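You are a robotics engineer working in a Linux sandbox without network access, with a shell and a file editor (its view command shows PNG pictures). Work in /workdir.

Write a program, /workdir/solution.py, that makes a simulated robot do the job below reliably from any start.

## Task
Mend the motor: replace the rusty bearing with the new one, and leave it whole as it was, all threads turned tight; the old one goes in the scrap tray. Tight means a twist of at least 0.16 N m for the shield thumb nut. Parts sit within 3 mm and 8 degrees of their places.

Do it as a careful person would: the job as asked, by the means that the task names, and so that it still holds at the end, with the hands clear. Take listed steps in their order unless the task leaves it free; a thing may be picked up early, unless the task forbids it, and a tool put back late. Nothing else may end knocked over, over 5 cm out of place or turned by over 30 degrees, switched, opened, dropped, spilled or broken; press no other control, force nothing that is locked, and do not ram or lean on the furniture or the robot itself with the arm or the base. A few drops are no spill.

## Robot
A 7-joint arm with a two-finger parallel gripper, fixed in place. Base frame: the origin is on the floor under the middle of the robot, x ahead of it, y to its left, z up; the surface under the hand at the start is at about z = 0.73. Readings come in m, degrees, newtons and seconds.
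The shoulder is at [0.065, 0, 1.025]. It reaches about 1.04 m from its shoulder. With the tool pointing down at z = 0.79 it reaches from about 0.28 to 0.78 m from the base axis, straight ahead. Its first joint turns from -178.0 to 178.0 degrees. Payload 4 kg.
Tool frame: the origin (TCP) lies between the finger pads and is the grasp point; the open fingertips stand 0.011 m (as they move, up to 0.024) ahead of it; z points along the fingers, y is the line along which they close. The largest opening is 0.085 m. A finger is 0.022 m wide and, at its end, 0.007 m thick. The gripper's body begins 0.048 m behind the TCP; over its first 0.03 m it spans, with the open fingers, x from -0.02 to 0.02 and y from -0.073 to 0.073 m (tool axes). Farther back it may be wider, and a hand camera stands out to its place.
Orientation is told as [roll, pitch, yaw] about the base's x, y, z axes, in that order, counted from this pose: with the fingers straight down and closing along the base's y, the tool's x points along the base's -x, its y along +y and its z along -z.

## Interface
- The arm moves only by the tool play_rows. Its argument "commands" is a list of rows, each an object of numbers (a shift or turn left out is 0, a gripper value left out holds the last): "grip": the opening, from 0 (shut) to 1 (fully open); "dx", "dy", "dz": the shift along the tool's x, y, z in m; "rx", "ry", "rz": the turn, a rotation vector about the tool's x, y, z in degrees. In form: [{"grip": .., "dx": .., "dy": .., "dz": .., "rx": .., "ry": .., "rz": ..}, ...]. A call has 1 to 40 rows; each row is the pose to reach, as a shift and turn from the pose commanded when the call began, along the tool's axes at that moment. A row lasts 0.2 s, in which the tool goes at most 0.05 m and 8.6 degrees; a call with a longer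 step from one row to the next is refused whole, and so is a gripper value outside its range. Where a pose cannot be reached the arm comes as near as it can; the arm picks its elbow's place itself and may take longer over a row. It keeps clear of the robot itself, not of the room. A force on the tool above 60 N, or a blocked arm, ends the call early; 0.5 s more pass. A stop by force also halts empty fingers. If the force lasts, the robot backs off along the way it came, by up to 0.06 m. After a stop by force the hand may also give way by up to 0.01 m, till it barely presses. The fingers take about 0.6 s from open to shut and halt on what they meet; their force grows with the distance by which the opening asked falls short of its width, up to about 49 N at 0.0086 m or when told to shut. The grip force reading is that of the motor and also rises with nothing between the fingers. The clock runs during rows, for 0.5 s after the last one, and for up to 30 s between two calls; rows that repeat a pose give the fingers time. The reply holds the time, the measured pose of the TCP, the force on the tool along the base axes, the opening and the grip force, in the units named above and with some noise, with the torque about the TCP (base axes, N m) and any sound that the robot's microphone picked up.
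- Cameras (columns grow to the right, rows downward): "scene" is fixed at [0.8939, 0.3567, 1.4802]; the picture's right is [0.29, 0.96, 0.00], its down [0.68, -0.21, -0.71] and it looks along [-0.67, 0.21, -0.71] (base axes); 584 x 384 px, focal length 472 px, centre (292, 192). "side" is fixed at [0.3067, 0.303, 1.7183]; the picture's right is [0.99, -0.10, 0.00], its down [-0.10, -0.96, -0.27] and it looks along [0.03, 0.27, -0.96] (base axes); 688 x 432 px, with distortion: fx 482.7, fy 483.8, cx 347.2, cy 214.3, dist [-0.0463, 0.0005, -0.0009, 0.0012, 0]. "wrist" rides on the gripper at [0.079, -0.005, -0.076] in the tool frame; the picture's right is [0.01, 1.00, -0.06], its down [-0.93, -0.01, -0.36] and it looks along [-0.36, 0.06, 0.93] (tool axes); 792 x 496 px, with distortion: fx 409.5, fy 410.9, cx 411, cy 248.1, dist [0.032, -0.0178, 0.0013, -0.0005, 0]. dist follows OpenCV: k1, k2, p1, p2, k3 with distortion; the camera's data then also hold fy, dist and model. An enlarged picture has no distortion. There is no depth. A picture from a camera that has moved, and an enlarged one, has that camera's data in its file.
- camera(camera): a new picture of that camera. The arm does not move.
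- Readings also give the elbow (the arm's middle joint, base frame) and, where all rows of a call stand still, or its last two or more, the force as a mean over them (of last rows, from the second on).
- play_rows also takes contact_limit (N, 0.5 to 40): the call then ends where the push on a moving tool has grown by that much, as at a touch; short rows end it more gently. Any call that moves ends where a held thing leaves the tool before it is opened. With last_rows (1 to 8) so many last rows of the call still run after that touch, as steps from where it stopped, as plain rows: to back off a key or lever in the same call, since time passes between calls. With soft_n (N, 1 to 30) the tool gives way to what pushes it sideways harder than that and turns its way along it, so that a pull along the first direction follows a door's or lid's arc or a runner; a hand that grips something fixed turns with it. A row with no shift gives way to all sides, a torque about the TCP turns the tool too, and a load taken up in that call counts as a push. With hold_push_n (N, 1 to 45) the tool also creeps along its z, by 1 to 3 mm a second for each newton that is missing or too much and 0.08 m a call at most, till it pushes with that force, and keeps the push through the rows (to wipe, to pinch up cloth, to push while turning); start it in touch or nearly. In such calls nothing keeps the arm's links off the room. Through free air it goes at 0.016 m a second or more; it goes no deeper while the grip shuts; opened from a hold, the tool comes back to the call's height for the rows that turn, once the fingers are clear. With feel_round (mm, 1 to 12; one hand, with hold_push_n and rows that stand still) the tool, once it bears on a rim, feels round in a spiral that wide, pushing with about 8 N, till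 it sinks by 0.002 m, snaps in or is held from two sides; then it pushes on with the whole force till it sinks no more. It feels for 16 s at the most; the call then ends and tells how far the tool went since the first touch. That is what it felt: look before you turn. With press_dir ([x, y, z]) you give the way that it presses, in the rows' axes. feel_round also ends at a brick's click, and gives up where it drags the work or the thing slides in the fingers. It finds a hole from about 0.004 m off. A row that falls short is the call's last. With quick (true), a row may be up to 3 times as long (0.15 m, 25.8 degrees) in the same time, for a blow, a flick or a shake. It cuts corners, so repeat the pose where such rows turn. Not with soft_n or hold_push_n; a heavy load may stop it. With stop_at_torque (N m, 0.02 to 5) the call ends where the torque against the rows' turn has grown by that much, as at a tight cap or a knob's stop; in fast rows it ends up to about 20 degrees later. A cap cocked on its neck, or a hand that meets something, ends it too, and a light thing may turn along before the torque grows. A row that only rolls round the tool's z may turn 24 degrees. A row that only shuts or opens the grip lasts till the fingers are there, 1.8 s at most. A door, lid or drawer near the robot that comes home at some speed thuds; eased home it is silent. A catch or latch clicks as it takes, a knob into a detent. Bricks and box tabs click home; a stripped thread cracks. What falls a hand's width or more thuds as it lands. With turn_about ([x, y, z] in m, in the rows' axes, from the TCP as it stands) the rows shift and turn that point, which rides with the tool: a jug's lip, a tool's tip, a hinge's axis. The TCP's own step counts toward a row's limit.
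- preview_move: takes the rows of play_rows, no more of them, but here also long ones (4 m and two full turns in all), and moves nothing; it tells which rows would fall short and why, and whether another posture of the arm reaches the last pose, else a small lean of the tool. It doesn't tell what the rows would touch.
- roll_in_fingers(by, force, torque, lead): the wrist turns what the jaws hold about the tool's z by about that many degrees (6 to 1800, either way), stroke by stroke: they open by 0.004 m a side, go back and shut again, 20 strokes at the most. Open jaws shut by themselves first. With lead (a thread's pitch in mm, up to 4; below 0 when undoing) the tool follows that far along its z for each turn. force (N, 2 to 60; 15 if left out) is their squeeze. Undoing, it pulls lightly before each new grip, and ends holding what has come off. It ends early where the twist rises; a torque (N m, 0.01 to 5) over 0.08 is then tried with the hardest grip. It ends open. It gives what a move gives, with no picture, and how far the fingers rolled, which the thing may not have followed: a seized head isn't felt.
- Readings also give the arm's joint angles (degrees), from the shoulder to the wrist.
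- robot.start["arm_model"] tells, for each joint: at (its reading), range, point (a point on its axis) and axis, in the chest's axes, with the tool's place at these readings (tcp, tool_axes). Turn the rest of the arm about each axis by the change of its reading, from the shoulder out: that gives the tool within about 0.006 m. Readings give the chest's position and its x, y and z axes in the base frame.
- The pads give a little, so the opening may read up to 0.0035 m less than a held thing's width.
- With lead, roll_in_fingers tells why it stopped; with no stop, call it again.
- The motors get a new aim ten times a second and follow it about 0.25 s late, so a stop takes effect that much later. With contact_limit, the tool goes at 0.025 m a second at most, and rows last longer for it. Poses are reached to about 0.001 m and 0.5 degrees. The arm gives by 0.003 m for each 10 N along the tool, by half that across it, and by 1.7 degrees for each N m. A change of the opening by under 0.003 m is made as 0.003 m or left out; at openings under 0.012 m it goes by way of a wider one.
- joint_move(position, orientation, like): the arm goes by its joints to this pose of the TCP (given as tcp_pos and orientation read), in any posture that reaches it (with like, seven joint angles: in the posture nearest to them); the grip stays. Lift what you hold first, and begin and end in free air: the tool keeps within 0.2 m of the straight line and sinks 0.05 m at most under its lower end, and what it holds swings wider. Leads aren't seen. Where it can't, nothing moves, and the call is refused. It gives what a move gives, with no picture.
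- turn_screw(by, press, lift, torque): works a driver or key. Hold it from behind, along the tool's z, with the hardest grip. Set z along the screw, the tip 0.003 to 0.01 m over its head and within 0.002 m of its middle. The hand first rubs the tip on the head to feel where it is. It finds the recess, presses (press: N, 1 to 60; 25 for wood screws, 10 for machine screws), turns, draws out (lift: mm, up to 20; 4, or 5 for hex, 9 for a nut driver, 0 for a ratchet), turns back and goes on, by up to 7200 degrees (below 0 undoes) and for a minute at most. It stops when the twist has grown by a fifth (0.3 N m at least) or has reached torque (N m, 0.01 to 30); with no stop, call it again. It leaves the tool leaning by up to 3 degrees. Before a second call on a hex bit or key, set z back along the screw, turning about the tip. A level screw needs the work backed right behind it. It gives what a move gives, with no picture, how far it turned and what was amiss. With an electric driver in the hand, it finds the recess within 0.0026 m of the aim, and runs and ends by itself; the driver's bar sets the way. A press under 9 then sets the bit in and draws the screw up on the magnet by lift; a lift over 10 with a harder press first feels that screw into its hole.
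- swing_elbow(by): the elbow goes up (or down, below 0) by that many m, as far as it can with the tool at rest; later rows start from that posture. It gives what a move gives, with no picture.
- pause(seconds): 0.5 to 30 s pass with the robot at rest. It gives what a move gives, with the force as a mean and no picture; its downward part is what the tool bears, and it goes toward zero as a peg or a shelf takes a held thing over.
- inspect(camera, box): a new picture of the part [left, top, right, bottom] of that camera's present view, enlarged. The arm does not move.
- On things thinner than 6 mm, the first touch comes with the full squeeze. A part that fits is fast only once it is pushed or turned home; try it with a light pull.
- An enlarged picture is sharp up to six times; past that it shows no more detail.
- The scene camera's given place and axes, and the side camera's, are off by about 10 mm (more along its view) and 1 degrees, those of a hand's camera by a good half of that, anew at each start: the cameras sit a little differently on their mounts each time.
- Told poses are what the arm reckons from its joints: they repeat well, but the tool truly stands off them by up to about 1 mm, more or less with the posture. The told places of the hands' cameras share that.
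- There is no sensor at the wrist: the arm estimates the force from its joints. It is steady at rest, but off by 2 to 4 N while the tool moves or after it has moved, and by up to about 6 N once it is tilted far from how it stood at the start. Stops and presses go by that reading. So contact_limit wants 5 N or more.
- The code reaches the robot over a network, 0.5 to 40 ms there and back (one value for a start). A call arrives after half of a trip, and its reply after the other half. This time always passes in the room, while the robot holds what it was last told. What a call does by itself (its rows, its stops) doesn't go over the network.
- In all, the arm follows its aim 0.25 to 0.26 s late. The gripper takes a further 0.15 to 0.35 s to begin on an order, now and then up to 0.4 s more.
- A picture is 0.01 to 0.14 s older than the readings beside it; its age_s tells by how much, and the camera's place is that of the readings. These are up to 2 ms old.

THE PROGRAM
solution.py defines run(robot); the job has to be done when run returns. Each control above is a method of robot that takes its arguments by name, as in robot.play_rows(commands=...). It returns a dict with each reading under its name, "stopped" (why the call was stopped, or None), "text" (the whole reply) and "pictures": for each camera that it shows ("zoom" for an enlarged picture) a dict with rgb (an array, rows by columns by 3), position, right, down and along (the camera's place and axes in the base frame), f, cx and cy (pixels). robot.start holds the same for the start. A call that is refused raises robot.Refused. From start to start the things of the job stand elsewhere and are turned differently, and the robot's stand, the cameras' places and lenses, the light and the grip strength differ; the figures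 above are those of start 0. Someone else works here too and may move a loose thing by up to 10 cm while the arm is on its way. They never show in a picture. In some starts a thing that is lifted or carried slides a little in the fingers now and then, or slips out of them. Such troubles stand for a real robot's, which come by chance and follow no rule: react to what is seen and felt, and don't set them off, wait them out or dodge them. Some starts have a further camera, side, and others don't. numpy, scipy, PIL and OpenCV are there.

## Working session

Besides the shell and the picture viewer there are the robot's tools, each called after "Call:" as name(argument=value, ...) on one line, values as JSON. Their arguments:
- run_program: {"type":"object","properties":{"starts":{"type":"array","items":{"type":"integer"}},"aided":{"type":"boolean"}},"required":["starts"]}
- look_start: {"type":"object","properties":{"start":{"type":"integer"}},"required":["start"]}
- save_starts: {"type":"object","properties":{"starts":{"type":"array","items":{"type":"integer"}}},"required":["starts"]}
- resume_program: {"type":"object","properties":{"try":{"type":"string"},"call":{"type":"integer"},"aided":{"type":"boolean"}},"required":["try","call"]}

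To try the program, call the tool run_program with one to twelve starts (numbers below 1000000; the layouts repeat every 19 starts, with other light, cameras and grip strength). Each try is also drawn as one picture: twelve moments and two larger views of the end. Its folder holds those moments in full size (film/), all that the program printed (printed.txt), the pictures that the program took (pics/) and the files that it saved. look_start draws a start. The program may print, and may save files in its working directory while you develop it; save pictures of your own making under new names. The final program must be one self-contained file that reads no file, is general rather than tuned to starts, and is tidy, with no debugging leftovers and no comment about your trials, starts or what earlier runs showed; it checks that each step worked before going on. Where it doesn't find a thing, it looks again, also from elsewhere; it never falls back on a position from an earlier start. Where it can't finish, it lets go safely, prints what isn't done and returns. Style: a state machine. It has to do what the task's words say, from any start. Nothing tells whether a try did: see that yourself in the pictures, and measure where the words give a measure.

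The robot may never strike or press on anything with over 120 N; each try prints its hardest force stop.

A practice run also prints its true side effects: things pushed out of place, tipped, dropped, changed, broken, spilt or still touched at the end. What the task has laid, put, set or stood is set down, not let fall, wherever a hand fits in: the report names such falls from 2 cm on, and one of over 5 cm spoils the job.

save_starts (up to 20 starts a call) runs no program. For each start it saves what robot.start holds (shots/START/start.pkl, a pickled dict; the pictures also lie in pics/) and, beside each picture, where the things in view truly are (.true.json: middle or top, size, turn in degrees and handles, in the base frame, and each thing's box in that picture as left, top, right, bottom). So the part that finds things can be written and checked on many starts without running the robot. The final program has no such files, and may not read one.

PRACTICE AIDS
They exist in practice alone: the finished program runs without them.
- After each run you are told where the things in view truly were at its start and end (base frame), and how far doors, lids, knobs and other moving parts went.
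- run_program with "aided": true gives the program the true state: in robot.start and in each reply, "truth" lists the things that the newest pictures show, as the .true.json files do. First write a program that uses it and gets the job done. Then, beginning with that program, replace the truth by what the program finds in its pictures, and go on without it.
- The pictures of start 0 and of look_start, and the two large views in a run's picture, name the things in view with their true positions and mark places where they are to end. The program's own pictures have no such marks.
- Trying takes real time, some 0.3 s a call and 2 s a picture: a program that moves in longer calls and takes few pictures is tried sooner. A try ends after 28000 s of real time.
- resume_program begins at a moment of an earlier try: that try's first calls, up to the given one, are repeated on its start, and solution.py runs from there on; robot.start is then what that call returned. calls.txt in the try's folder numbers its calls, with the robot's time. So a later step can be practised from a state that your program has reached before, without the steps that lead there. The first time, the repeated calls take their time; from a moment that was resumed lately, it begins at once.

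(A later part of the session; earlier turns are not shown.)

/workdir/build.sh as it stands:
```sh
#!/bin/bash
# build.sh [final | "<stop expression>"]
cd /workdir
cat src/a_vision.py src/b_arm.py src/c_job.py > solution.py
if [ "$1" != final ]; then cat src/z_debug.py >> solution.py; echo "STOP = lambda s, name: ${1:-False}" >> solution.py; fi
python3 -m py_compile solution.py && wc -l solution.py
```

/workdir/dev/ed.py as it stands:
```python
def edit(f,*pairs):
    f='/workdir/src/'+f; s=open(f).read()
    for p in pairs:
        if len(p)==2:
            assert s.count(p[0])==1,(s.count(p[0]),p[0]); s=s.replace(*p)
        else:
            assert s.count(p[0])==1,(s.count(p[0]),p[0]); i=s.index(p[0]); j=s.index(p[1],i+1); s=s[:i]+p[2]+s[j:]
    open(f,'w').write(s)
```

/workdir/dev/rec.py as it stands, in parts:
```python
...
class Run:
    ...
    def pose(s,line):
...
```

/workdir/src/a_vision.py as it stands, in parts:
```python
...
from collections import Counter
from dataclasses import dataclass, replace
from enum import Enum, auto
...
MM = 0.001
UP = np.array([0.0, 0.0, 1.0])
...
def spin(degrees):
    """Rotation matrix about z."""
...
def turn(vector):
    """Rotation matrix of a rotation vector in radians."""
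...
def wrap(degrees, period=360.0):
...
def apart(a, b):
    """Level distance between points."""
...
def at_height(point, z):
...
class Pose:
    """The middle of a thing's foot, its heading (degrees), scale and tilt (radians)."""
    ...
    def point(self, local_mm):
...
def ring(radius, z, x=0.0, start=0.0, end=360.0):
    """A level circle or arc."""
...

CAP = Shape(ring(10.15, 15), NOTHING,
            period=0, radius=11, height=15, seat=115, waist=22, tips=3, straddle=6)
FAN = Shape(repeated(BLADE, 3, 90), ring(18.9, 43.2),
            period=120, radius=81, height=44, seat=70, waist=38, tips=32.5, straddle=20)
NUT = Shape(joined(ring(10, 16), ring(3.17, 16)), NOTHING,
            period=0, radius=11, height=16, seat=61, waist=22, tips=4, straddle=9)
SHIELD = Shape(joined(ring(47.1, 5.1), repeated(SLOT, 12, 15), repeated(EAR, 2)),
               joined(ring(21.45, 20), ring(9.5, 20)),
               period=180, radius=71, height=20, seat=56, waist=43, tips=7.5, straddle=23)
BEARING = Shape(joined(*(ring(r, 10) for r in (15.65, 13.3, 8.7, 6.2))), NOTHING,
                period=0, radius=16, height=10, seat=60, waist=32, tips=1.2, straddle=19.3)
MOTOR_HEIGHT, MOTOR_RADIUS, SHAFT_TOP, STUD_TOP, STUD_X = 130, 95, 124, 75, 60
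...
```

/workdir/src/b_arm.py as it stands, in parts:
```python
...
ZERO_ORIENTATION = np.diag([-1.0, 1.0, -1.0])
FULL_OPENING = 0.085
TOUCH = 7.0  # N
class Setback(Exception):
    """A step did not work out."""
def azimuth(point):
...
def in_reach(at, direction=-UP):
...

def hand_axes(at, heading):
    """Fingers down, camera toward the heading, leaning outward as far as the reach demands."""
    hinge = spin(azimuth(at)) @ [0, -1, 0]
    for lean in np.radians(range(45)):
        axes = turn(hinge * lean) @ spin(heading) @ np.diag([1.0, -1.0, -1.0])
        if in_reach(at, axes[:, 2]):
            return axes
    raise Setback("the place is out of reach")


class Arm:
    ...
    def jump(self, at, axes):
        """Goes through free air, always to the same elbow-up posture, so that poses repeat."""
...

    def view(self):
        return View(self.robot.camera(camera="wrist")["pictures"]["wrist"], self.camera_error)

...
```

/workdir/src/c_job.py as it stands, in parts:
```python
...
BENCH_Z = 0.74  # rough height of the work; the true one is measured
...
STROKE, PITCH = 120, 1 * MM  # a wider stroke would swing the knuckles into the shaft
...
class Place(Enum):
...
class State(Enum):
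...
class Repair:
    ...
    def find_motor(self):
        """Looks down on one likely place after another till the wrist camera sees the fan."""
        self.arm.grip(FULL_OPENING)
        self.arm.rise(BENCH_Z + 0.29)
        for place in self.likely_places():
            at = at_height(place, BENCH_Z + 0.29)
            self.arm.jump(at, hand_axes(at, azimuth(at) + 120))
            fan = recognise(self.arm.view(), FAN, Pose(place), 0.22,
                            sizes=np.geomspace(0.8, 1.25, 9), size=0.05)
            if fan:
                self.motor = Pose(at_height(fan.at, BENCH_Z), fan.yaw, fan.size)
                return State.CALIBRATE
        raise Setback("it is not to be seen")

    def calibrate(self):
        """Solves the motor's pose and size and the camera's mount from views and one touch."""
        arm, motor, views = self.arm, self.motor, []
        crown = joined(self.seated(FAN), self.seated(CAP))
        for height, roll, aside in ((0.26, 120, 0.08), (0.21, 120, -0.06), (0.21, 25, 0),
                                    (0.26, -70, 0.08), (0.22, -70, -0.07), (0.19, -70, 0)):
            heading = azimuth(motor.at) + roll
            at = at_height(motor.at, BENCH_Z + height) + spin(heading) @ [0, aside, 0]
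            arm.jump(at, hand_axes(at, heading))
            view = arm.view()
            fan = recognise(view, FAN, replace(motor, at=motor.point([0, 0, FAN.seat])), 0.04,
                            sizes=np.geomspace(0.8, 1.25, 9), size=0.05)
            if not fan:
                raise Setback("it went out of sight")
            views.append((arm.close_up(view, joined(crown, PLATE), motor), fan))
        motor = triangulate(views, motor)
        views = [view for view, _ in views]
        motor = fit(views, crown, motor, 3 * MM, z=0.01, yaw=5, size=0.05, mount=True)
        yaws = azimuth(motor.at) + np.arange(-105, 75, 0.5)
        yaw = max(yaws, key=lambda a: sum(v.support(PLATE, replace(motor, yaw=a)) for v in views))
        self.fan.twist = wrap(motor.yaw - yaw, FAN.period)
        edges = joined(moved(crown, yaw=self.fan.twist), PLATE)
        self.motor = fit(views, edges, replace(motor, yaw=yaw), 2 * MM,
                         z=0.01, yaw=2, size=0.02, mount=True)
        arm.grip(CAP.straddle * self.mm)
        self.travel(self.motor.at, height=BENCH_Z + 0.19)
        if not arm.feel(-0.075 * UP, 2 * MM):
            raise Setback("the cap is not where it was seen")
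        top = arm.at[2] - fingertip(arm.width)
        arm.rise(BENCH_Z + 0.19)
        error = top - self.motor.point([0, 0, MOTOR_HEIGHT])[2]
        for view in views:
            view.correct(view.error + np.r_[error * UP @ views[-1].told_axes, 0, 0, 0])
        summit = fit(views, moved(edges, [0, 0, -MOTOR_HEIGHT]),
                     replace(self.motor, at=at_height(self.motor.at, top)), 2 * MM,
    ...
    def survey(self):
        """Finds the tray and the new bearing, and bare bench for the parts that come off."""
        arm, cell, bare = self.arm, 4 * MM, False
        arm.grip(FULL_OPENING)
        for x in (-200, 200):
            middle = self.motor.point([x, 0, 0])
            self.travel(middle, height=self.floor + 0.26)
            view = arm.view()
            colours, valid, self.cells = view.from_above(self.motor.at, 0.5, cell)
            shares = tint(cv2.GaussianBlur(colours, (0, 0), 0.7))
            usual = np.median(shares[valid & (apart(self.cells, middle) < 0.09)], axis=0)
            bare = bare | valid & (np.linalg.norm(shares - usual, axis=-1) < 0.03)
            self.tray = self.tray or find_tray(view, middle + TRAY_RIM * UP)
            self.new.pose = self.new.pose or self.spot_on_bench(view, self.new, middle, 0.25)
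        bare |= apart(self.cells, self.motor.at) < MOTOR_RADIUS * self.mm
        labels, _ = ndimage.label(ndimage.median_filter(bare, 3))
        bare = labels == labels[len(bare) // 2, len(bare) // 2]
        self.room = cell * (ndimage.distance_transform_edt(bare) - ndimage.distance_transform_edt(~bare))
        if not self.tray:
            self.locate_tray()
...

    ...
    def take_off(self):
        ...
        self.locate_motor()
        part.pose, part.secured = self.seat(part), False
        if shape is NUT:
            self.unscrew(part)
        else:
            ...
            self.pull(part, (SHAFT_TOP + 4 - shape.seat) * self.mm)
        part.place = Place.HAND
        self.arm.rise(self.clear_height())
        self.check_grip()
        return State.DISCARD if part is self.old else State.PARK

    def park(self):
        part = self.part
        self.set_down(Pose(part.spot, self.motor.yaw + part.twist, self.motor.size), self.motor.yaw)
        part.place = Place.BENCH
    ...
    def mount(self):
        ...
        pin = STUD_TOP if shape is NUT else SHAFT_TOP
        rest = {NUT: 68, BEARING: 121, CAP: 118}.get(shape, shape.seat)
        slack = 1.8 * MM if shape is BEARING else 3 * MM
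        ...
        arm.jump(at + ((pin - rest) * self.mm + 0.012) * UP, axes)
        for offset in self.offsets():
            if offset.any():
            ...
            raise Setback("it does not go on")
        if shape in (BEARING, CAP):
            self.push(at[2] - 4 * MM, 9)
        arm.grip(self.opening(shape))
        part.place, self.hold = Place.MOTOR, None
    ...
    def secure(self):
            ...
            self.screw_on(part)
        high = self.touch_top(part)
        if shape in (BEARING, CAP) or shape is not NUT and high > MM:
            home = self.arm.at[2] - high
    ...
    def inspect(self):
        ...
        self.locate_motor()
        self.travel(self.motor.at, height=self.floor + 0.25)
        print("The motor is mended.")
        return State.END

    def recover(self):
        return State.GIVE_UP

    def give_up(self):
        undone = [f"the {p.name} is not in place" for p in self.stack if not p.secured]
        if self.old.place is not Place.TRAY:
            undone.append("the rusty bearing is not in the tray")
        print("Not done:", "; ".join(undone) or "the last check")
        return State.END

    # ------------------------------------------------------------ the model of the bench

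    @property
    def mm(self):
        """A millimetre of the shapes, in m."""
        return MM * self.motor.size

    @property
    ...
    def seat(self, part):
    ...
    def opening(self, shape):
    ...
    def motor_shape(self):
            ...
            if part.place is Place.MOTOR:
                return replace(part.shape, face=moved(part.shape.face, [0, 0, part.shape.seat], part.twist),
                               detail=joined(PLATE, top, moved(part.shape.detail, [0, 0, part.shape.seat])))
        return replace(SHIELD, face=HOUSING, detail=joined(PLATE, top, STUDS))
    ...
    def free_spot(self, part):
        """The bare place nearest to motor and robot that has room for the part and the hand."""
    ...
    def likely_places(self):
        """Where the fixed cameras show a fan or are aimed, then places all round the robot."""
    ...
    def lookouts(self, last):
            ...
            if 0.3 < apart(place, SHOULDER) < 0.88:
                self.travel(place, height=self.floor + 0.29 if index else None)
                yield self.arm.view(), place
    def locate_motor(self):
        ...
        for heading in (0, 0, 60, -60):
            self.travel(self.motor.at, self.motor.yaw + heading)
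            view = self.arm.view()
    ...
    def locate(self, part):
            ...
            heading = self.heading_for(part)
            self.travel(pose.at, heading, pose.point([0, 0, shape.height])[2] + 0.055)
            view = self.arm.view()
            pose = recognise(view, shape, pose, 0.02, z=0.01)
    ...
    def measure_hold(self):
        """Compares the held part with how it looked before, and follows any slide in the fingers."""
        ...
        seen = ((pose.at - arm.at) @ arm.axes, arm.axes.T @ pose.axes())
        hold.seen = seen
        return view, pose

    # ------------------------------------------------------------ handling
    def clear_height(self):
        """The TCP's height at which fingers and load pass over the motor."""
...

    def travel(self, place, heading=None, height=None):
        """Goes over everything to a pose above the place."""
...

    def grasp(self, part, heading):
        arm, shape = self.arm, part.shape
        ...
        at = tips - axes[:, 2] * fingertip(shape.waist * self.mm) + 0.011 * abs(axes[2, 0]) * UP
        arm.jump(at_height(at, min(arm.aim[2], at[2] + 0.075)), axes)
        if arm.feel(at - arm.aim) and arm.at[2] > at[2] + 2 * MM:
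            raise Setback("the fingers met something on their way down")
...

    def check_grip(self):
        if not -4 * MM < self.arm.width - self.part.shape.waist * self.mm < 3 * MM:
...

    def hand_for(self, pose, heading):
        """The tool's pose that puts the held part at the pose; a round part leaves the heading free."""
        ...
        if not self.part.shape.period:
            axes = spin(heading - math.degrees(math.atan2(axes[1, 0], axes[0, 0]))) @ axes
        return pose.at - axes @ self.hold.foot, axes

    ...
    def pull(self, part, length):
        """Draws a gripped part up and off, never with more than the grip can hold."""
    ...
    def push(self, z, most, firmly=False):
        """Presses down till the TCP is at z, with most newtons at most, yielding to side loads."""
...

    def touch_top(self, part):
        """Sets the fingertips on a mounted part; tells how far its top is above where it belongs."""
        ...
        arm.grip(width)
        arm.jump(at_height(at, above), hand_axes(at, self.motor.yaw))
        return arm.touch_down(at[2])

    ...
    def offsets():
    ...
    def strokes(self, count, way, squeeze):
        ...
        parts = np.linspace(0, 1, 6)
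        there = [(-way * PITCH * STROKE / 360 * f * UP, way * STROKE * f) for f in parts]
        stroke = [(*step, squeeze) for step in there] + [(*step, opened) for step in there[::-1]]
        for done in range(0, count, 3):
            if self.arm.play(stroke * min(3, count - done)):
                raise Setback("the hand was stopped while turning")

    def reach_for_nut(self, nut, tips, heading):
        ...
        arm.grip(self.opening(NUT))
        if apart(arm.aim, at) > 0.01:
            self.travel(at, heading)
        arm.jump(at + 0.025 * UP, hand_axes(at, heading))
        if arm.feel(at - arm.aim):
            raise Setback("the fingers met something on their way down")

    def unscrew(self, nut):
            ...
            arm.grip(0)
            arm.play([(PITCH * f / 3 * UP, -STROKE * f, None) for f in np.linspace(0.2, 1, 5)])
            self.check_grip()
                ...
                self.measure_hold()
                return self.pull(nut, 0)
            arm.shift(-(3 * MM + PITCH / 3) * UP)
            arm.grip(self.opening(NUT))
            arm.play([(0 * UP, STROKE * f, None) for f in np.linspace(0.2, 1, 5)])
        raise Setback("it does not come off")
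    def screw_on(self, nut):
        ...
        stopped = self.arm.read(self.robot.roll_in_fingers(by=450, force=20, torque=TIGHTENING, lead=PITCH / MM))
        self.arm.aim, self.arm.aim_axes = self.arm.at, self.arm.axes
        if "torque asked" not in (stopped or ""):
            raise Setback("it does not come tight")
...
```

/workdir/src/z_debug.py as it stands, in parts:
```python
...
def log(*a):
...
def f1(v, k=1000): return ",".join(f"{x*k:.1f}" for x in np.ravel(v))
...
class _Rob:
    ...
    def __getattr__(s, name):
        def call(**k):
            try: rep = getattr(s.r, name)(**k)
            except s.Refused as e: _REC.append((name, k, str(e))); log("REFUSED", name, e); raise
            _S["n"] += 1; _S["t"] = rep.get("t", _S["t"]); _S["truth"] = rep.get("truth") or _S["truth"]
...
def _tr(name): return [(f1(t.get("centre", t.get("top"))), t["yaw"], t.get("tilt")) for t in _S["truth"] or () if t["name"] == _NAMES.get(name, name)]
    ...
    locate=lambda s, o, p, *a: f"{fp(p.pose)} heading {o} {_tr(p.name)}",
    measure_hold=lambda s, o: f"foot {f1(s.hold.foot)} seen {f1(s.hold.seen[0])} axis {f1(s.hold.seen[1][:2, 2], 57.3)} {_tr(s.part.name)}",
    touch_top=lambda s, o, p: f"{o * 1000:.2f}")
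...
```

View /tmp/m.png

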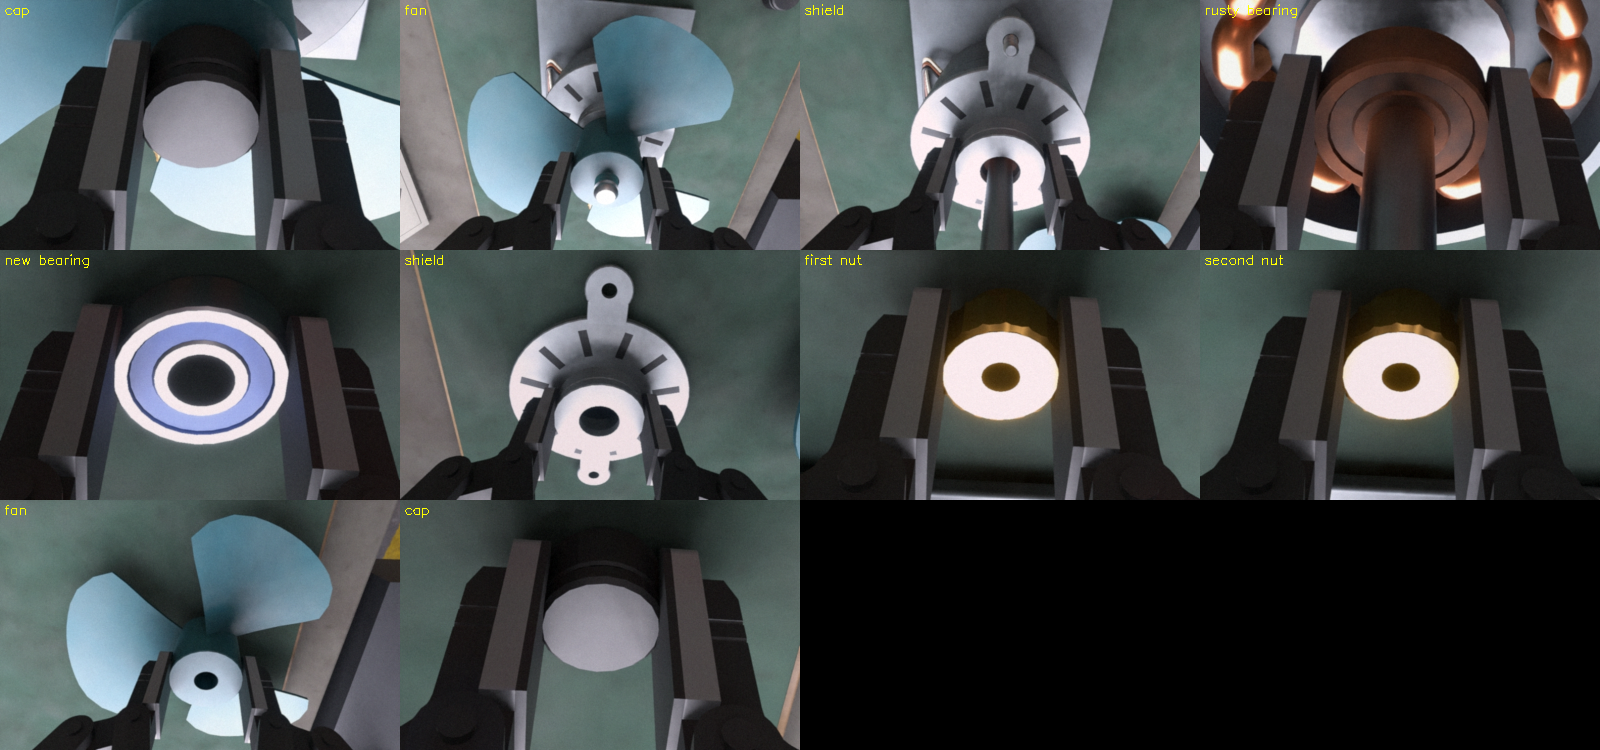

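```bash
cd /workdir && grep -A1 "^roll" runs/011_start0/printed.txt | cut -c1-260; grep roll_ runs/014_start4/log.txt | cut -c1-170; python3 -c "
import pickle
R=pickle.load(open('runs/014_start4/rec.pkl','rb'))
print([r[2]['text'][-260:] for r in R if r[0]=='roll_in_fingers'][0])"
python3 - <<'EOF'
import sys; sys.path.insert(0,'dev')
from ed import edit
edit('a_vision.py',
("ring(10.15, 15)","ring(10, 15)"),("ring(3.17, 16)","ring(3.25, 16)"),("(15.65, 13.3, 8.7, 6.2)","(15.5, 12.95, 8.45, 5.9)"),
("ring(18.9, 43.2)","ring(18.5, 44)"),("ring(21.45, 20)","ring(21.4, 20)"))
edit('b_arm.py',
("def hand_axes(at, heading):","    def view(self):",'''def heading_of(axes):
    return math.degrees(math.atan2(axes[1, 0], axes[0, 0]))


def fingers_down(heading):
    """Tool axes with the camera standing out toward the heading."""
    return spin(heading) @ np.diag([1.0, -1.0, -1.0])


def hand_axes(at, heading, standoff=0.0, least_lean=0):
    """Tool axes that point down at a place, leaning outward as far as the arm's reach demands."""
    hinge = spin(azimuth(at)) @ [0, -1, 0]
    for lean in np.radians(range(least_lean, 45)):
        axes = turn(hinge * lean) @ fingers_down(heading)
        if in_reach(at - standoff * axes[:, 2], axes[:, 2]):
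            return axes
    raise Setback("the place is out of reach")


class Arm:
    """The robot's moves in base axes. It keeps the pose last commanded, from which rows count."""

    def __init__(self, robot):
        self.robot = robot
        self.camera_error = np.zeros(6)
        self.read(robot.start)
        self.lose_aim()

    def read(self, reply):
        self.at = np.array(reply["tcp_pos"])
        orientation = Rotation.from_euler("xyz", reply["orientation"], degrees=True)
        self.axes = orientation.as_matrix() @ ZERO_ORIENTATION
        self.force = np.array(reply["contact_force"])
        self.width = reply["gripper_width"]
        self.joints = reply["joint angles"]
        return reply["stopped"] or ""

    def lose_aim(self):
        """Lets the measured pose stand in for the commanded one till the next glide."""
        self.aim, self.aim_axes, self.aim_known = self.at, self.axes, False

    def play(self, steps, **options):
        """Plays steps of (position, axes, opening or None); True if a touch ended them."""
        rows = []
        for at, axes, width in steps:
            rotation = Rotation.from_matrix(self.aim_axes.T @ axes).as_rotvec(degrees=True)
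            values = np.r_[(at - self.aim) @ self.aim_axes, rotation].round(6)
            rows.append(dict(zip(("dx", "dy", "dz", "rx", "ry", "rz"), values.tolist())))
            if width is not None:
                rows[-1]["grip"] = float(min(width / FULL_OPENING, 1))
        reply = self.robot.play_rows(commands=rows, **options)
        stopped = self.read(reply)
        if "as much as was asked" in stopped:
            way = at - self.aim
            self.aim = self.aim + way * ((self.at - self.aim) @ way) / (way @ way)
            self.aim_known = False
            return True
        if stopped or "out of reach" in reply["text"]:
            self.lose_aim()
            raise Setback(stopped or "the move left the arm's reach")
        self.aim, self.aim_axes = at, axes
        return False

    def glide(self, at, axes):
        """A straight move through free air, rolling the way that the last joint allows."""
        start, ends = self.aim, (self.aim_axes, axes)
        first, last = map(heading_of, ends)
        roll = wrap(last - azimuth(at)) - wrap(first - azimuth(start)) + wrap(azimuth(at) - azimuth(start))
        lean, final_lean = (Rotation.from_matrix(a @ fingers_down(heading_of(a)).T).as_rotvec() for a in ends)
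        upright = np.allclose([lean, final_lean], 0)
        degrees = abs(roll) + np.degrees(np.linalg.norm(final_lean - lean))
        count = math.ceil(max(np.linalg.norm(at - start) / 0.035, degrees / (15 if upright else 7.5), 1))
        steps = [(start + f * (at - start),
                  turn(lean + f * (final_lean - lean)) @ fingers_down(first + f * roll), None)
                 for f in np.arange(1, count + 1) / count]
        size = math.ceil(count / math.ceil(max(abs(roll) / 100, count / 40)))
        for begin in range(0, count, size):
            self.play(steps[begin:begin + size])
            self.settle()

    def settle(self):
        """Raises an elbow that has swung aside, and makes the commanded pose exactly known."""
        if abs(self.joints[2]) > 30:
            self.read(self.robot.swing_elbow(by=0.3))
            self.aim_known = False
        if not self.aim_known:
            angles = Rotation.from_matrix(self.aim_axes @ ZERO_ORIENTATION).as_euler("xyz", degrees=True)
            with suppress(self.robot.Refused):
                self.read(self.robot.joint_move(position=self.aim.tolist(),
                                                orientation=angles.tolist(), like=self.joints))
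                self.aim_known = True

    def shift(self, by, step=0.03, **options):
        count = int(np.clip(math.ceil(np.linalg.norm(by) / step), 1, 40))
        return self.play([(self.aim + by * i / count, self.aim_axes, None)
                          for i in range(1, count + 1)], **options)

    def twirl(self, steps):
        """Plays steps of (rise, clockwise turn in degrees, opening or None) about the vertical."""
        self.play([(self.aim + rise * UP, spin(-degrees) @ self.aim_axes, width)
                   for rise, degrees, width in steps])

    def feel(self, by, step=0.005):
        """A straight move that ends at a touch; True if it touched."""
        return self.shift(by, step, contact_limit=TOUCH)

    def touch_down(self, z):
        """Sinks till it touches, expecting that with the TCP at z; tells how much higher it did."""
        drop = self.aim[2] - z - 6 * MM
        if drop > 6 * MM:
            self.feel(-drop * UP)
        if not self.feel((z - 14 * MM - self.aim[2]) * UP, 2 * MM):
            return -math.inf
        return self.at[2] - z

    def rise(self, z):
        """Goes straight up to z, leaning only where the reach has come to its end."""
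        level = z
        while level > self.aim[2] and not in_reach(at_height(self.aim, level), self.aim_axes[:, 2]):
            level -= 5 * MM
        if level > self.aim[2] + MM:
            self.shift((level - self.aim[2]) * UP)
        if z > self.aim[2] + MM:
            top = at_height(self.aim, z)
            self.glide(top, hand_axes(top, heading_of(self.aim_axes)))

    def relax(self):
        """Takes back what the arm is pushing or pulling with."""
        self.shift(self.at - self.aim, 0.01)

    def grip(self, width):
        self.play([(self.aim, self.aim_axes, width)])

'''))
edit('a_vision.py',("from dataclasses","from contextlib import suppress\nfrom dataclasses"))
edit('c_job.py',
("""            at = at_height(place, BENCH_Z + 0.29)
            self.arm.jump(at, hand_axes(at, azimuth(at) + 120))
""","""            axes = hand_axes(place, azimuth(place) + roll, 0.22)
            self.arm.glide(place - 0.22 * axes[:, 2], axes)
"""),
("        for place in self.likely_places():\n","        roll = math.copysign(110, self.arm.joints[6])\n        for place in self.likely_places():\n"),
("        for height, roll, aside in","            view = arm.view()\n            fan","""        side = math.copysign(1, wrap(heading_of(arm.axes) - azimuth(motor.at)))
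        for height, roll, aside in ((0.26, 110, 0.08), (0.21, 110, -0.06), (0.21, 20, 0),
                                    (0.26, -70, 0.08), (0.22, -70, -0.07), (0.195, -70, 0)):
            heading = azimuth(motor.at) + side * roll
            at = at_height(motor.at, BENCH_Z + height) + spin(heading) @ [0, aside, 0]
            arm.glide(at, hand_axes(at, heading))
"""),
("        self.travel(self.motor.at, height=BENCH_Z + 0.19)\n","        self.hover(self.motor.at, BENCH_Z + 0.19 - self.floor)\n"),
("self.travel(middle, height=self.floor + 0.26)","self.hover(middle, 0.26)"),
("        part.pose, part.secured = self.seat(part), False\n","        part.place = Place.HAND\n        self.arm.rise(self.clear_height())\n        self.check_grip()\n        return State.DISCARD if part is self.old else State.PARK",
"""        part.pose = self.seat(part)
        if not part.secured:
            part.pose = replace(part.pose, at=part.pose.at + self.feel_for(part) * UP)
            self.arm.shift(5 * MM * UP)
            self.arm.grip(self.opening(shape))
        part.secured = False
        if shape is NUT:
            self.unscrew(part)
        else:
            self.grasp(part, self.motor.yaw)
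            free = self.motor.point([0, 0, SHAFT_TOP + 1])[2] + self.hold.foot[2]
            if not self.slide(free):
                raise Setback("it does not come off")
"""),
("        self.set_down(Pose(part.spot,","        if part.spot is None:\n            part.spot = self.free_spot(part)\n        self.set_down(Pose(part.spot,"),
("        rest = {NUT: 68","        for offset in self.offsets():","""        rest = {NUT: 68, BEARING: 121, CAP: 117}.get(shape, shape.seat)
        slack = 1.8 * MM if shape is BEARING else 3 * MM
        heading = self.motor.yaw + (STROKE / 2 if shape is NUT else 0)
        goal = replace(seat, at=self.motor.point([part.x, 0, rest]))
        at = self.bring_over(goal, heading, (pin - rest) * self.mm + 0.015)
"""),
("        if shape in (BEARING, CAP):\n            self.push(at[2] - 4 * MM, 9)\n","        if shape is BEARING:\n            self.slide(at[2] + (shape.seat - rest) * self.mm + MM)\n"),
("        high = self.touch_top(part)\n        if shape in (BEARING, CAP) or","        self.arm.rise(self.clear_height())\n        if abs(high)","""        high = self.feel_for(part)
        if shape in (BEARING, CAP):
            high -= self.press(high, 30, 48)
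        elif shape is not NUT and high > MM:
            high -= self.press(high, 5, 12)
"""),
("        self.travel(self.motor.at, height=self.floor + 0.25)\n","        self.hover(self.motor.at, 0.25)\n"),
("    def recover(self):\n        return State.GIVE_UP\n",'''    def recover(self):
        """Gets the hand clear. A part still held is set down; a lost one is looked for."""
        if self.room is None:
            return State.FIND_MOTOR
        arm, part = self.arm, self.part or self.old
        arm.relax()
        if part.place is Place.HAND and self.hold and self.is_gripped():
            arm.rise(self.clear_height())
            return State.DISCARD if part is self.old else State.PARK
        self.hold = None
        arm.grip(self.opening(part.shape))
        arm.rise(self.clear_height())
        if part.place is Place.HAND:
            part.pose = replace(part.pose, at=at_height(arm.at, self.floor))
            part.place = Place.MOTOR if apart(arm.at, self.seat(part).at) < 0.01 else Place.BENCH
        return State.CHOOSE
'''),
("self.travel(place, height=self.floor + 0.29 if index else None)","self.hover(place, 0.28 if index else 0.22)"),
("self.travel(self.motor.at, self.motor.yaw + heading)","self.hover(self.motor.at, turned=heading)"),
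("        hold.seen = seen\n        return view, pose\n","""        before = hold.seen or seen
        tipped = seen[1] @ before[1].T
        slid = np.linalg.norm(seen[0] - before[0]) > MM or Rotation.from_matrix(tipped).magnitude() > 0.025
        if slid:
            hold.foot, hold.axes = hold.foot + seen[0] - before[0], tipped @ hold.axes
        hold.seen = seen if slid else before
        self.last_seen = seen
        return slid
"""),
("    def travel(self, place, heading=None","    def grasp(",'''    def travel(self, at, axes):
        """Goes to a pose over everything that stands on the bench."""
        arm, clear = self.arm, self.clear_height()
        if apart(arm.aim, at) > 0.02:
            arm.rise(clear)
            if at[2] < clear - MM:
                over = at_height(at, clear)
                arm.glide(over, axes if in_reach(over, axes[:, 2]) else hand_axes(over, heading_of(axes)))
        arm.glide(at, axes)

    def hover(self, place, height=0.0, turned=0.0):
        """Points the hand at a place on the bench from at least that height."""
        height = max(height, self.clear_height() - self.floor)
        axes = hand_axes(place, self.motor.yaw + turned, 1.05 * height)
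        self.travel(place + axes[:, 2] * height / axes[2, 2], axes)

'''),
("            self.travel(pose.at, heading, pose.point([0, 0, shape.height])[2] + 0.055)\n",
"""            near = pose.point([0, 0, shape.height]) + 0.055 * UP
            self.hover(at_height(near, self.floor), turned=heading - self.motor.yaw)
            self.arm.glide(near, hand_axes(near, heading))
"""),
("        arm.jump(at_height(at, min(arm.aim[2], at[2] + 0.075)), axes)\n","        arm.glide(at_height(at, arm.aim[2]), axes)\n"),
("    def check_grip(self):","    def hand_for(",'''    def is_gripped(self):
        return -4 * MM < self.arm.width - self.part.shape.waist * self.mm < 3 * MM

    def check_grip(self):
        if not self.is_gripped():
            raise Setback("it is not in the fingers")

'''),
("            axes = spin(heading - math.degrees(math.atan2(axes[1, 0], axes[0, 0]))) @ axes\n","    def touch_top(",'''            axes = spin(heading - heading_of(axes)) @ axes
        top = pose.at - axes @ self.hold.foot + 0.03 * UP
        if not in_reach(top, axes[:, 2]):
            axes = hand_axes(top, heading_of(axes))
        return pose.at - axes @ self.hold.foot, axes

    def bring_over(self, pose, heading, gap):
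        """Carries the held part to gap above the pose; gives the TCP's place for the pose itself."""
        for _ in range(3):
            at, axes = self.hand_for(pose, heading)
            self.travel(at + gap * UP, axes)
            self.check_grip()
            if not self.measure_hold():
                break
        return at

    def set_down(self, pose, heading):
        high = self.arm.touch_down(self.bring_over(pose, heading, 0.035)[2])
        self.check_grip()
        if not -0.014 < high < 0.007:
            raise Setback("it does not come to stand")
        self.part.pose, self.hold = pose, None
        self.arm.grip(self.opening(self.part.shape))

    def slide(self, z):
        """Works the gripped part along the shaft till the TCP is at z; False if it sticks.

        A tight part is twisted to and fro on the way, which takes most of the friction away.
        """
        arm, stalls = self.arm, 0
        way = math.copysign(1, z - arm.at[2])
        while way * (z - arm.at[2]) > 0 and stalls < 5:
            before = arm.at[2]
            lead = way * (8 + 2 * stalls) * MM + before - arm.aim[2]
            if self.part.shape in (BEARING, CAP):
                arm.twirl([(lead * (i + 1) / 8, 20 * n, None) for i, n in enumerate((1, 2, 1, 0, -1, -2, -1, 0))])
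            else:
                arm.shift(lead * UP, 5 * MM)
            self.check_grip()
            stalls = stalls + 1 if way * (arm.at[2] - before) < MM else 0
        if abs(arm.at[2] - arm.aim[2]) > 2 * MM:
            arm.relax()
        return stalls < 5

    def press(self, depth, least, most):
        """Presses down with least newtons, or up to most till it has sunk by depth; tells how far it sank."""
        arm, idle, start = self.arm, self.arm.force, self.arm.at[2]
        load = np.zeros(3)
        for _ in range(40):
            if load[2] > (least if start - arm.at[2] > depth - 0.4 * MM else most):
                break
            arm.shift(np.r_[0.1 * MM * load[:2], -3.5 * MM], 2 * MM)
            load = arm.force - idle
        arm.relax()
        return start - arm.at[2]

    def feel_for(self, part):
        """How far a part on the motor stands above its seat; if it is not there, it counts as lost."""
        high = self.touch_top(part)
        if high < -3 * MM:
            part.place, part.pose = Place.BENCH, replace(self.seat(part), at=at_height(self.arm.at, self.floor))
            raise Setback("it is not on the motor")
        return high

'''),
("        arm.jump(at_height(at, above), hand_axes(at, self.motor.yaw))\n","        self.travel(at_height(at, above), hand_axes(at, self.motor.yaw))\n"),
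("        there = [(-way * PITCH * STROKE / 360 * f * UP, way","        there = [(-way * PITCH * STROKE / 360 * f, way"),
("            if self.arm.play(stroke * min(3, count - done)):\n                raise Setback(\"the hand was stopped while turning\")\n","            self.arm.twirl(stroke * min(3, count - done))\n"),
("        if apart(arm.aim, at) > 0.01:\n","        if arm.feel(at - arm.aim):\n","        self.travel(at + 0.025 * UP, hand_axes(at, heading))\n"),
("arm.play([(PITCH * f / 3 * UP, -STROKE","arm.twirl([(PITCH * f / 3, -STROKE"),
("arm.play([(0 * UP, STROKE * f","arm.twirl([(0, STROKE * f"),
("                return self.pull(nut, 0)\n","                return arm.shift(0.012 * UP, 4 * MM)\n"),
("        self.arm.aim, self.arm.aim_axes = self.arm.at, self.arm.axes\n        if \"torque asked\" not in (stopped or \"\"):","        self.arm.lose_aim()\n        if \"torque asked\" not in stopped:"),
)
edit('z_debug.py',
("seen {f1(s.hold.seen[0])} axis {f1(s.hold.seen[1][:2, 2], 57.3)}","{'SLID' if o else ''} seen {f1(s.last_seen[0])} axis {f1(s.last_seen[1][:2, 2], 57.3)}"),
("            try: rep = getattr(s.r, name)(**k)\n","""            if name == "roll_in_fingers" and _S["truth"]: s.camera(camera="wrist"); log("  before roll", _tr("first nut"))
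            try: rep = getattr(s.r, name)(**k)
"""),
("            return rep\n","""            if name == "roll_in_fingers" and _S["truth"]: s.camera(camera="wrist"); log("  after roll", _tr("first nut"), rep["stopped"], rep.get("fingers rolled"))
            return rep
"""))
EOF
./build.sh; grep -n "jump\|self.push\|self.pull" solution.py
```

```text
roll0.22 998.9 p 0.3115,0.5947,0.8301 zc 0.8305 o -0.1,-0.4,168.4 F -0.3,0.6,0.2 Tz -0.16 w 0.0316 0.1 the twist at the wrist rose to the torque asked for  15.0
the twist at the wrist rose to the torque asked for
--
roll0.35 1010.1 p 0.3119,0.5946,0.8304 zc 0.8305 o -0.1,-0.4,164.0 F -1.6,0.0,0.6 Tz -0.06 w 0.0316 0.1 the twist at the wrist rose to the torque asked for  2.0
the twist at the wrist rose to the torque asked for
--
roll1.5 1017.6 p 0.3127,0.5949,0.8302 zc 0.8305 o 0.2,-0.1,73.9 F 0.0,0.1,-0.5 Tz -0.07 w 0.0316 0.0   90.0
None
 306  627.8 p87      . roll_ 0 242.6,435.0,840.2 o 0.0,0.0,-138.6 F -1.0,0.2,-3.0 w 32.4 0.3 j3 -1 the twist at the wrist rose to the torque ask  2.0
 355  795.6 p96      . roll_ 0 364.5,429.7,839.4 o -0.1,-0.3,-138.9 F -0.6,-1.4,-2.3 w 32.4 0.6 j3 -1 the twist at the wrist rose to the torque ask  2.0
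 -0.8, 98.2, 0.7, 46.3, -26.2]
elbow: [0.1618, 0.2221, 1.3669]
chest position: [0.0001, -0.0001, 1.0248]
chest axes: [[1.0, 0.0, 0.0], [0.0, 1.0, 0.0], [0.0, 0.0, 1.0]]
fingers rolled: 2.0
strokes: 2
stopped: the twist at the wrist rose to the torque asked for
1282 solution.py
```

```bash
cd /workdir && ls && wc -l src/*.py && cat src/b_arm.py
```

```text
__pycache__
build.sh
dev
pics
runs
shots
solution.py
src
start0
  358 src/a_vision.py
  174 src/b_arm.py
  691 src/c_job.py
   58 src/z_debug.py
 1281 total


# ---------------------------------------------------------------- the arm

SHOULDER = np.array([0.06, 0.0, 1.025])
WRIST_REACH, HAND_LENGTH = 0.728, 0.31
ZERO_ORIENTATION = np.diag([-1.0, 1.0, -1.0])
FULL_OPENING = 0.085
TOUCH = 7.0  # N


class Setback(Exception):
    """A step did not work out."""


def azimuth(point):
    return math.degrees(math.atan2(point[1] - SHOULDER[1], point[0] - SHOULDER[0]))


def fingertip(width):
    """How far the fingertips stand ahead of the TCP at this opening."""
    return math.sqrt(0.055 ** 2 - (width / 2 - 0.0072) ** 2) - 0.031


def in_reach(at, direction=-UP):
    return np.linalg.norm(at - HAND_LENGTH * direction - SHOULDER, axis=-1) < WRIST_REACH


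def heading_of(axes):
    return math.degrees(math.atan2(axes[1, 0], axes[0, 0]))


def fingers_down(heading):
    """Tool axes with the camera standing out toward the heading."""
    return spin(heading) @ np.diag([1.0, -1.0, -1.0])


def hand_axes(at, heading, standoff=0.0, least_lean=0):
    """Tool axes that point down at a place, leaning outward as far as the arm's reach demands."""
    hinge = spin(azimuth(at)) @ [0, -1, 0]
    for lean in np.radians(range(least_lean, 45)):
        axes = turn(hinge * lean) @ fingers_down(heading)
        if in_reach(at - standoff * axes[:, 2], axes[:, 2]):
            return axes
    raise Setback("the place is out of reach")


class Arm:
    """The robot's moves in base axes. It keeps the pose last commanded, from which rows count."""

    def __init__(self, robot):
        self.robot = robot
        self.camera_error = np.zeros(6)
        self.read(robot.start)
        self.lose_aim()

    def read(self, reply):
        self.at = np.array(reply["tcp_pos"])
        orientation = Rotation.from_euler("xyz", reply["orientation"], degrees=True)
        self.axes = orientation.as_matrix() @ ZERO_ORIENTATION
        self.force = np.array(reply["contact_force"])
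        self.width = reply["gripper_width"]
        self.joints = reply["joint angles"]
        return reply["stopped"] or ""

    def lose_aim(self):
        """Lets the measured pose stand in for the commanded one till the next glide."""
        self.aim, self.aim_axes, self.aim_known = self.at, self.axes, False

    def play(self, steps, **options):
        """Plays steps of (position, axes, opening or None); True if a touch ended them."""
        rows = []
        for at, axes, width in steps:
            rotation = Rotation.from_matrix(self.aim_axes.T @ axes).as_rotvec(degrees=True)
            values = np.r_[(at - self.aim) @ self.aim_axes, rotation].round(6)
            rows.append(dict(zip(("dx", "dy", "dz", "rx", "ry", "rz"), values.tolist())))
            if width is not None:
                rows[-1]["grip"] = float(min(width / FULL_OPENING, 1))
        reply = self.robot.play_rows(commands=rows, **options)
        stopped = self.read(reply)
        if "as much as was asked" in stopped:
            way = at - self.aim
            self.aim = self.aim + way * ((self.at - self.aim) @ way) / (way @ way)
            self.aim_known = False
            return True
        if stopped or "out of reach" in reply["text"]:
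            self.lose_aim()
            raise Setback(stopped or "the move left the arm's reach")
        self.aim, self.aim_axes = at, axes
        return False

    def glide(self, at, axes):
        """A straight move through free air, rolling the way that the last joint allows."""
        start, ends = self.aim, (self.aim_axes, axes)
        first, last = map(heading_of, ends)
        roll = wrap(last - azimuth(at)) - wrap(first - azimuth(start)) + wrap(azimuth(at) - azimuth(start))
        lean, final_lean = (Rotation.from_matrix(a @ fingers_down(heading_of(a)).T).as_rotvec() for a in ends)
        upright = np.allclose([lean, final_lean], 0)
        degrees = abs(roll) + np.degrees(np.linalg.norm(final_lean - lean))
        count = math.ceil(max(np.linalg.norm(at - start) / 0.035, degrees / (15 if upright else 7.5), 1))
        steps = [(start + f * (at - start),
                  turn(lean + f * (final_lean - lean)) @ fingers_down(first + f * roll), None)
                 for f in np.arange(1, count + 1) / count]
        size = math.ceil(count / math.ceil(max(abs(roll) / 100, count / 40)))
        for begin in range(0, count, size):
            self.play(steps[begin:begin + size])
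            self.settle()

    def settle(self):
        """Raises an elbow that has swung aside, and makes the commanded pose exactly known."""
        if abs(self.joints[2]) > 30:
            self.read(self.robot.swing_elbow(by=0.3))
            self.aim_known = False
        if not self.aim_known:
            angles = Rotation.from_matrix(self.aim_axes @ ZERO_ORIENTATION).as_euler("xyz", degrees=True)
            with suppress(self.robot.Refused):
                self.read(self.robot.joint_move(position=self.aim.tolist(),
                                                orientation=angles.tolist(), like=self.joints))
                self.aim_known = True

    def shift(self, by, step=0.03, **options):
        count = int(np.clip(math.ceil(np.linalg.norm(by) / step), 1, 40))
        return self.play([(self.aim + by * i / count, self.aim_axes, None)
                          for i in range(1, count + 1)], **options)

    def twirl(self, steps):
        """Plays steps of (rise, clockwise turn in degrees, opening or None) about the vertical."""
        self.play([(self.aim + rise * UP, spin(-degrees) @ self.aim_axes, width)
                   for rise, degrees, width in steps])

    def feel(self, by, step=0.005):
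        """A straight move that ends at a touch; True if it touched."""
        return self.shift(by, step, contact_limit=TOUCH)

    def touch_down(self, z):
        """Sinks till it touches, expecting that with the TCP at z; tells how much higher it did."""
        drop = self.aim[2] - z - 6 * MM
        if drop > 6 * MM:
            self.feel(-drop * UP)
        if not self.feel((z - 14 * MM - self.aim[2]) * UP, 2 * MM):
            return -math.inf
        return self.at[2] - z

    def rise(self, z):
        """Goes straight up to z, leaning only where the reach has come to its end."""
        level = z
        while level > self.aim[2] and not in_reach(at_height(self.aim, level), self.aim_axes[:, 2]):
            level -= 5 * MM
        if level > self.aim[2] + MM:
            self.shift((level - self.aim[2]) * UP)
        if z > self.aim[2] + MM:
            top = at_height(self.aim, z)
            self.glide(top, hand_axes(top, heading_of(self.aim_axes)))

    def relax(self):
        """Takes back what the arm is pushing or pulling with."""
        self.shift(self.at - self.aim, 0.01)

    def grip(self, width):
        self.play([(self.aim, self.aim_axes, width)])

    def view(self):
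        return View(self.robot.camera(camera="wrist")["pictures"]["wrist"], self.camera_error)

    def close_up(self, view, edges, pose):
        """An enlarged picture of the part of the wrist camera's view that holds the outline."""
        pixels = view.project(pose.point(edges[:, :3]))
        low, high = pixels.min(0), pixels.max(0)
        extent = view.size * np.clip(((high - low + 40) / view.size).max(), 0.25, 1)
        if extent[0] > 0.75 * view.size[0]:
            return view
        corner = np.clip((low + high - extent) / 2, 0, view.size - extent)
        box = np.r_[corner, corner + extent].astype(int).tolist()
        return View(self.robot.inspect(camera="wrist", box=box)["pictures"]["zoom"], self.camera_error)
```

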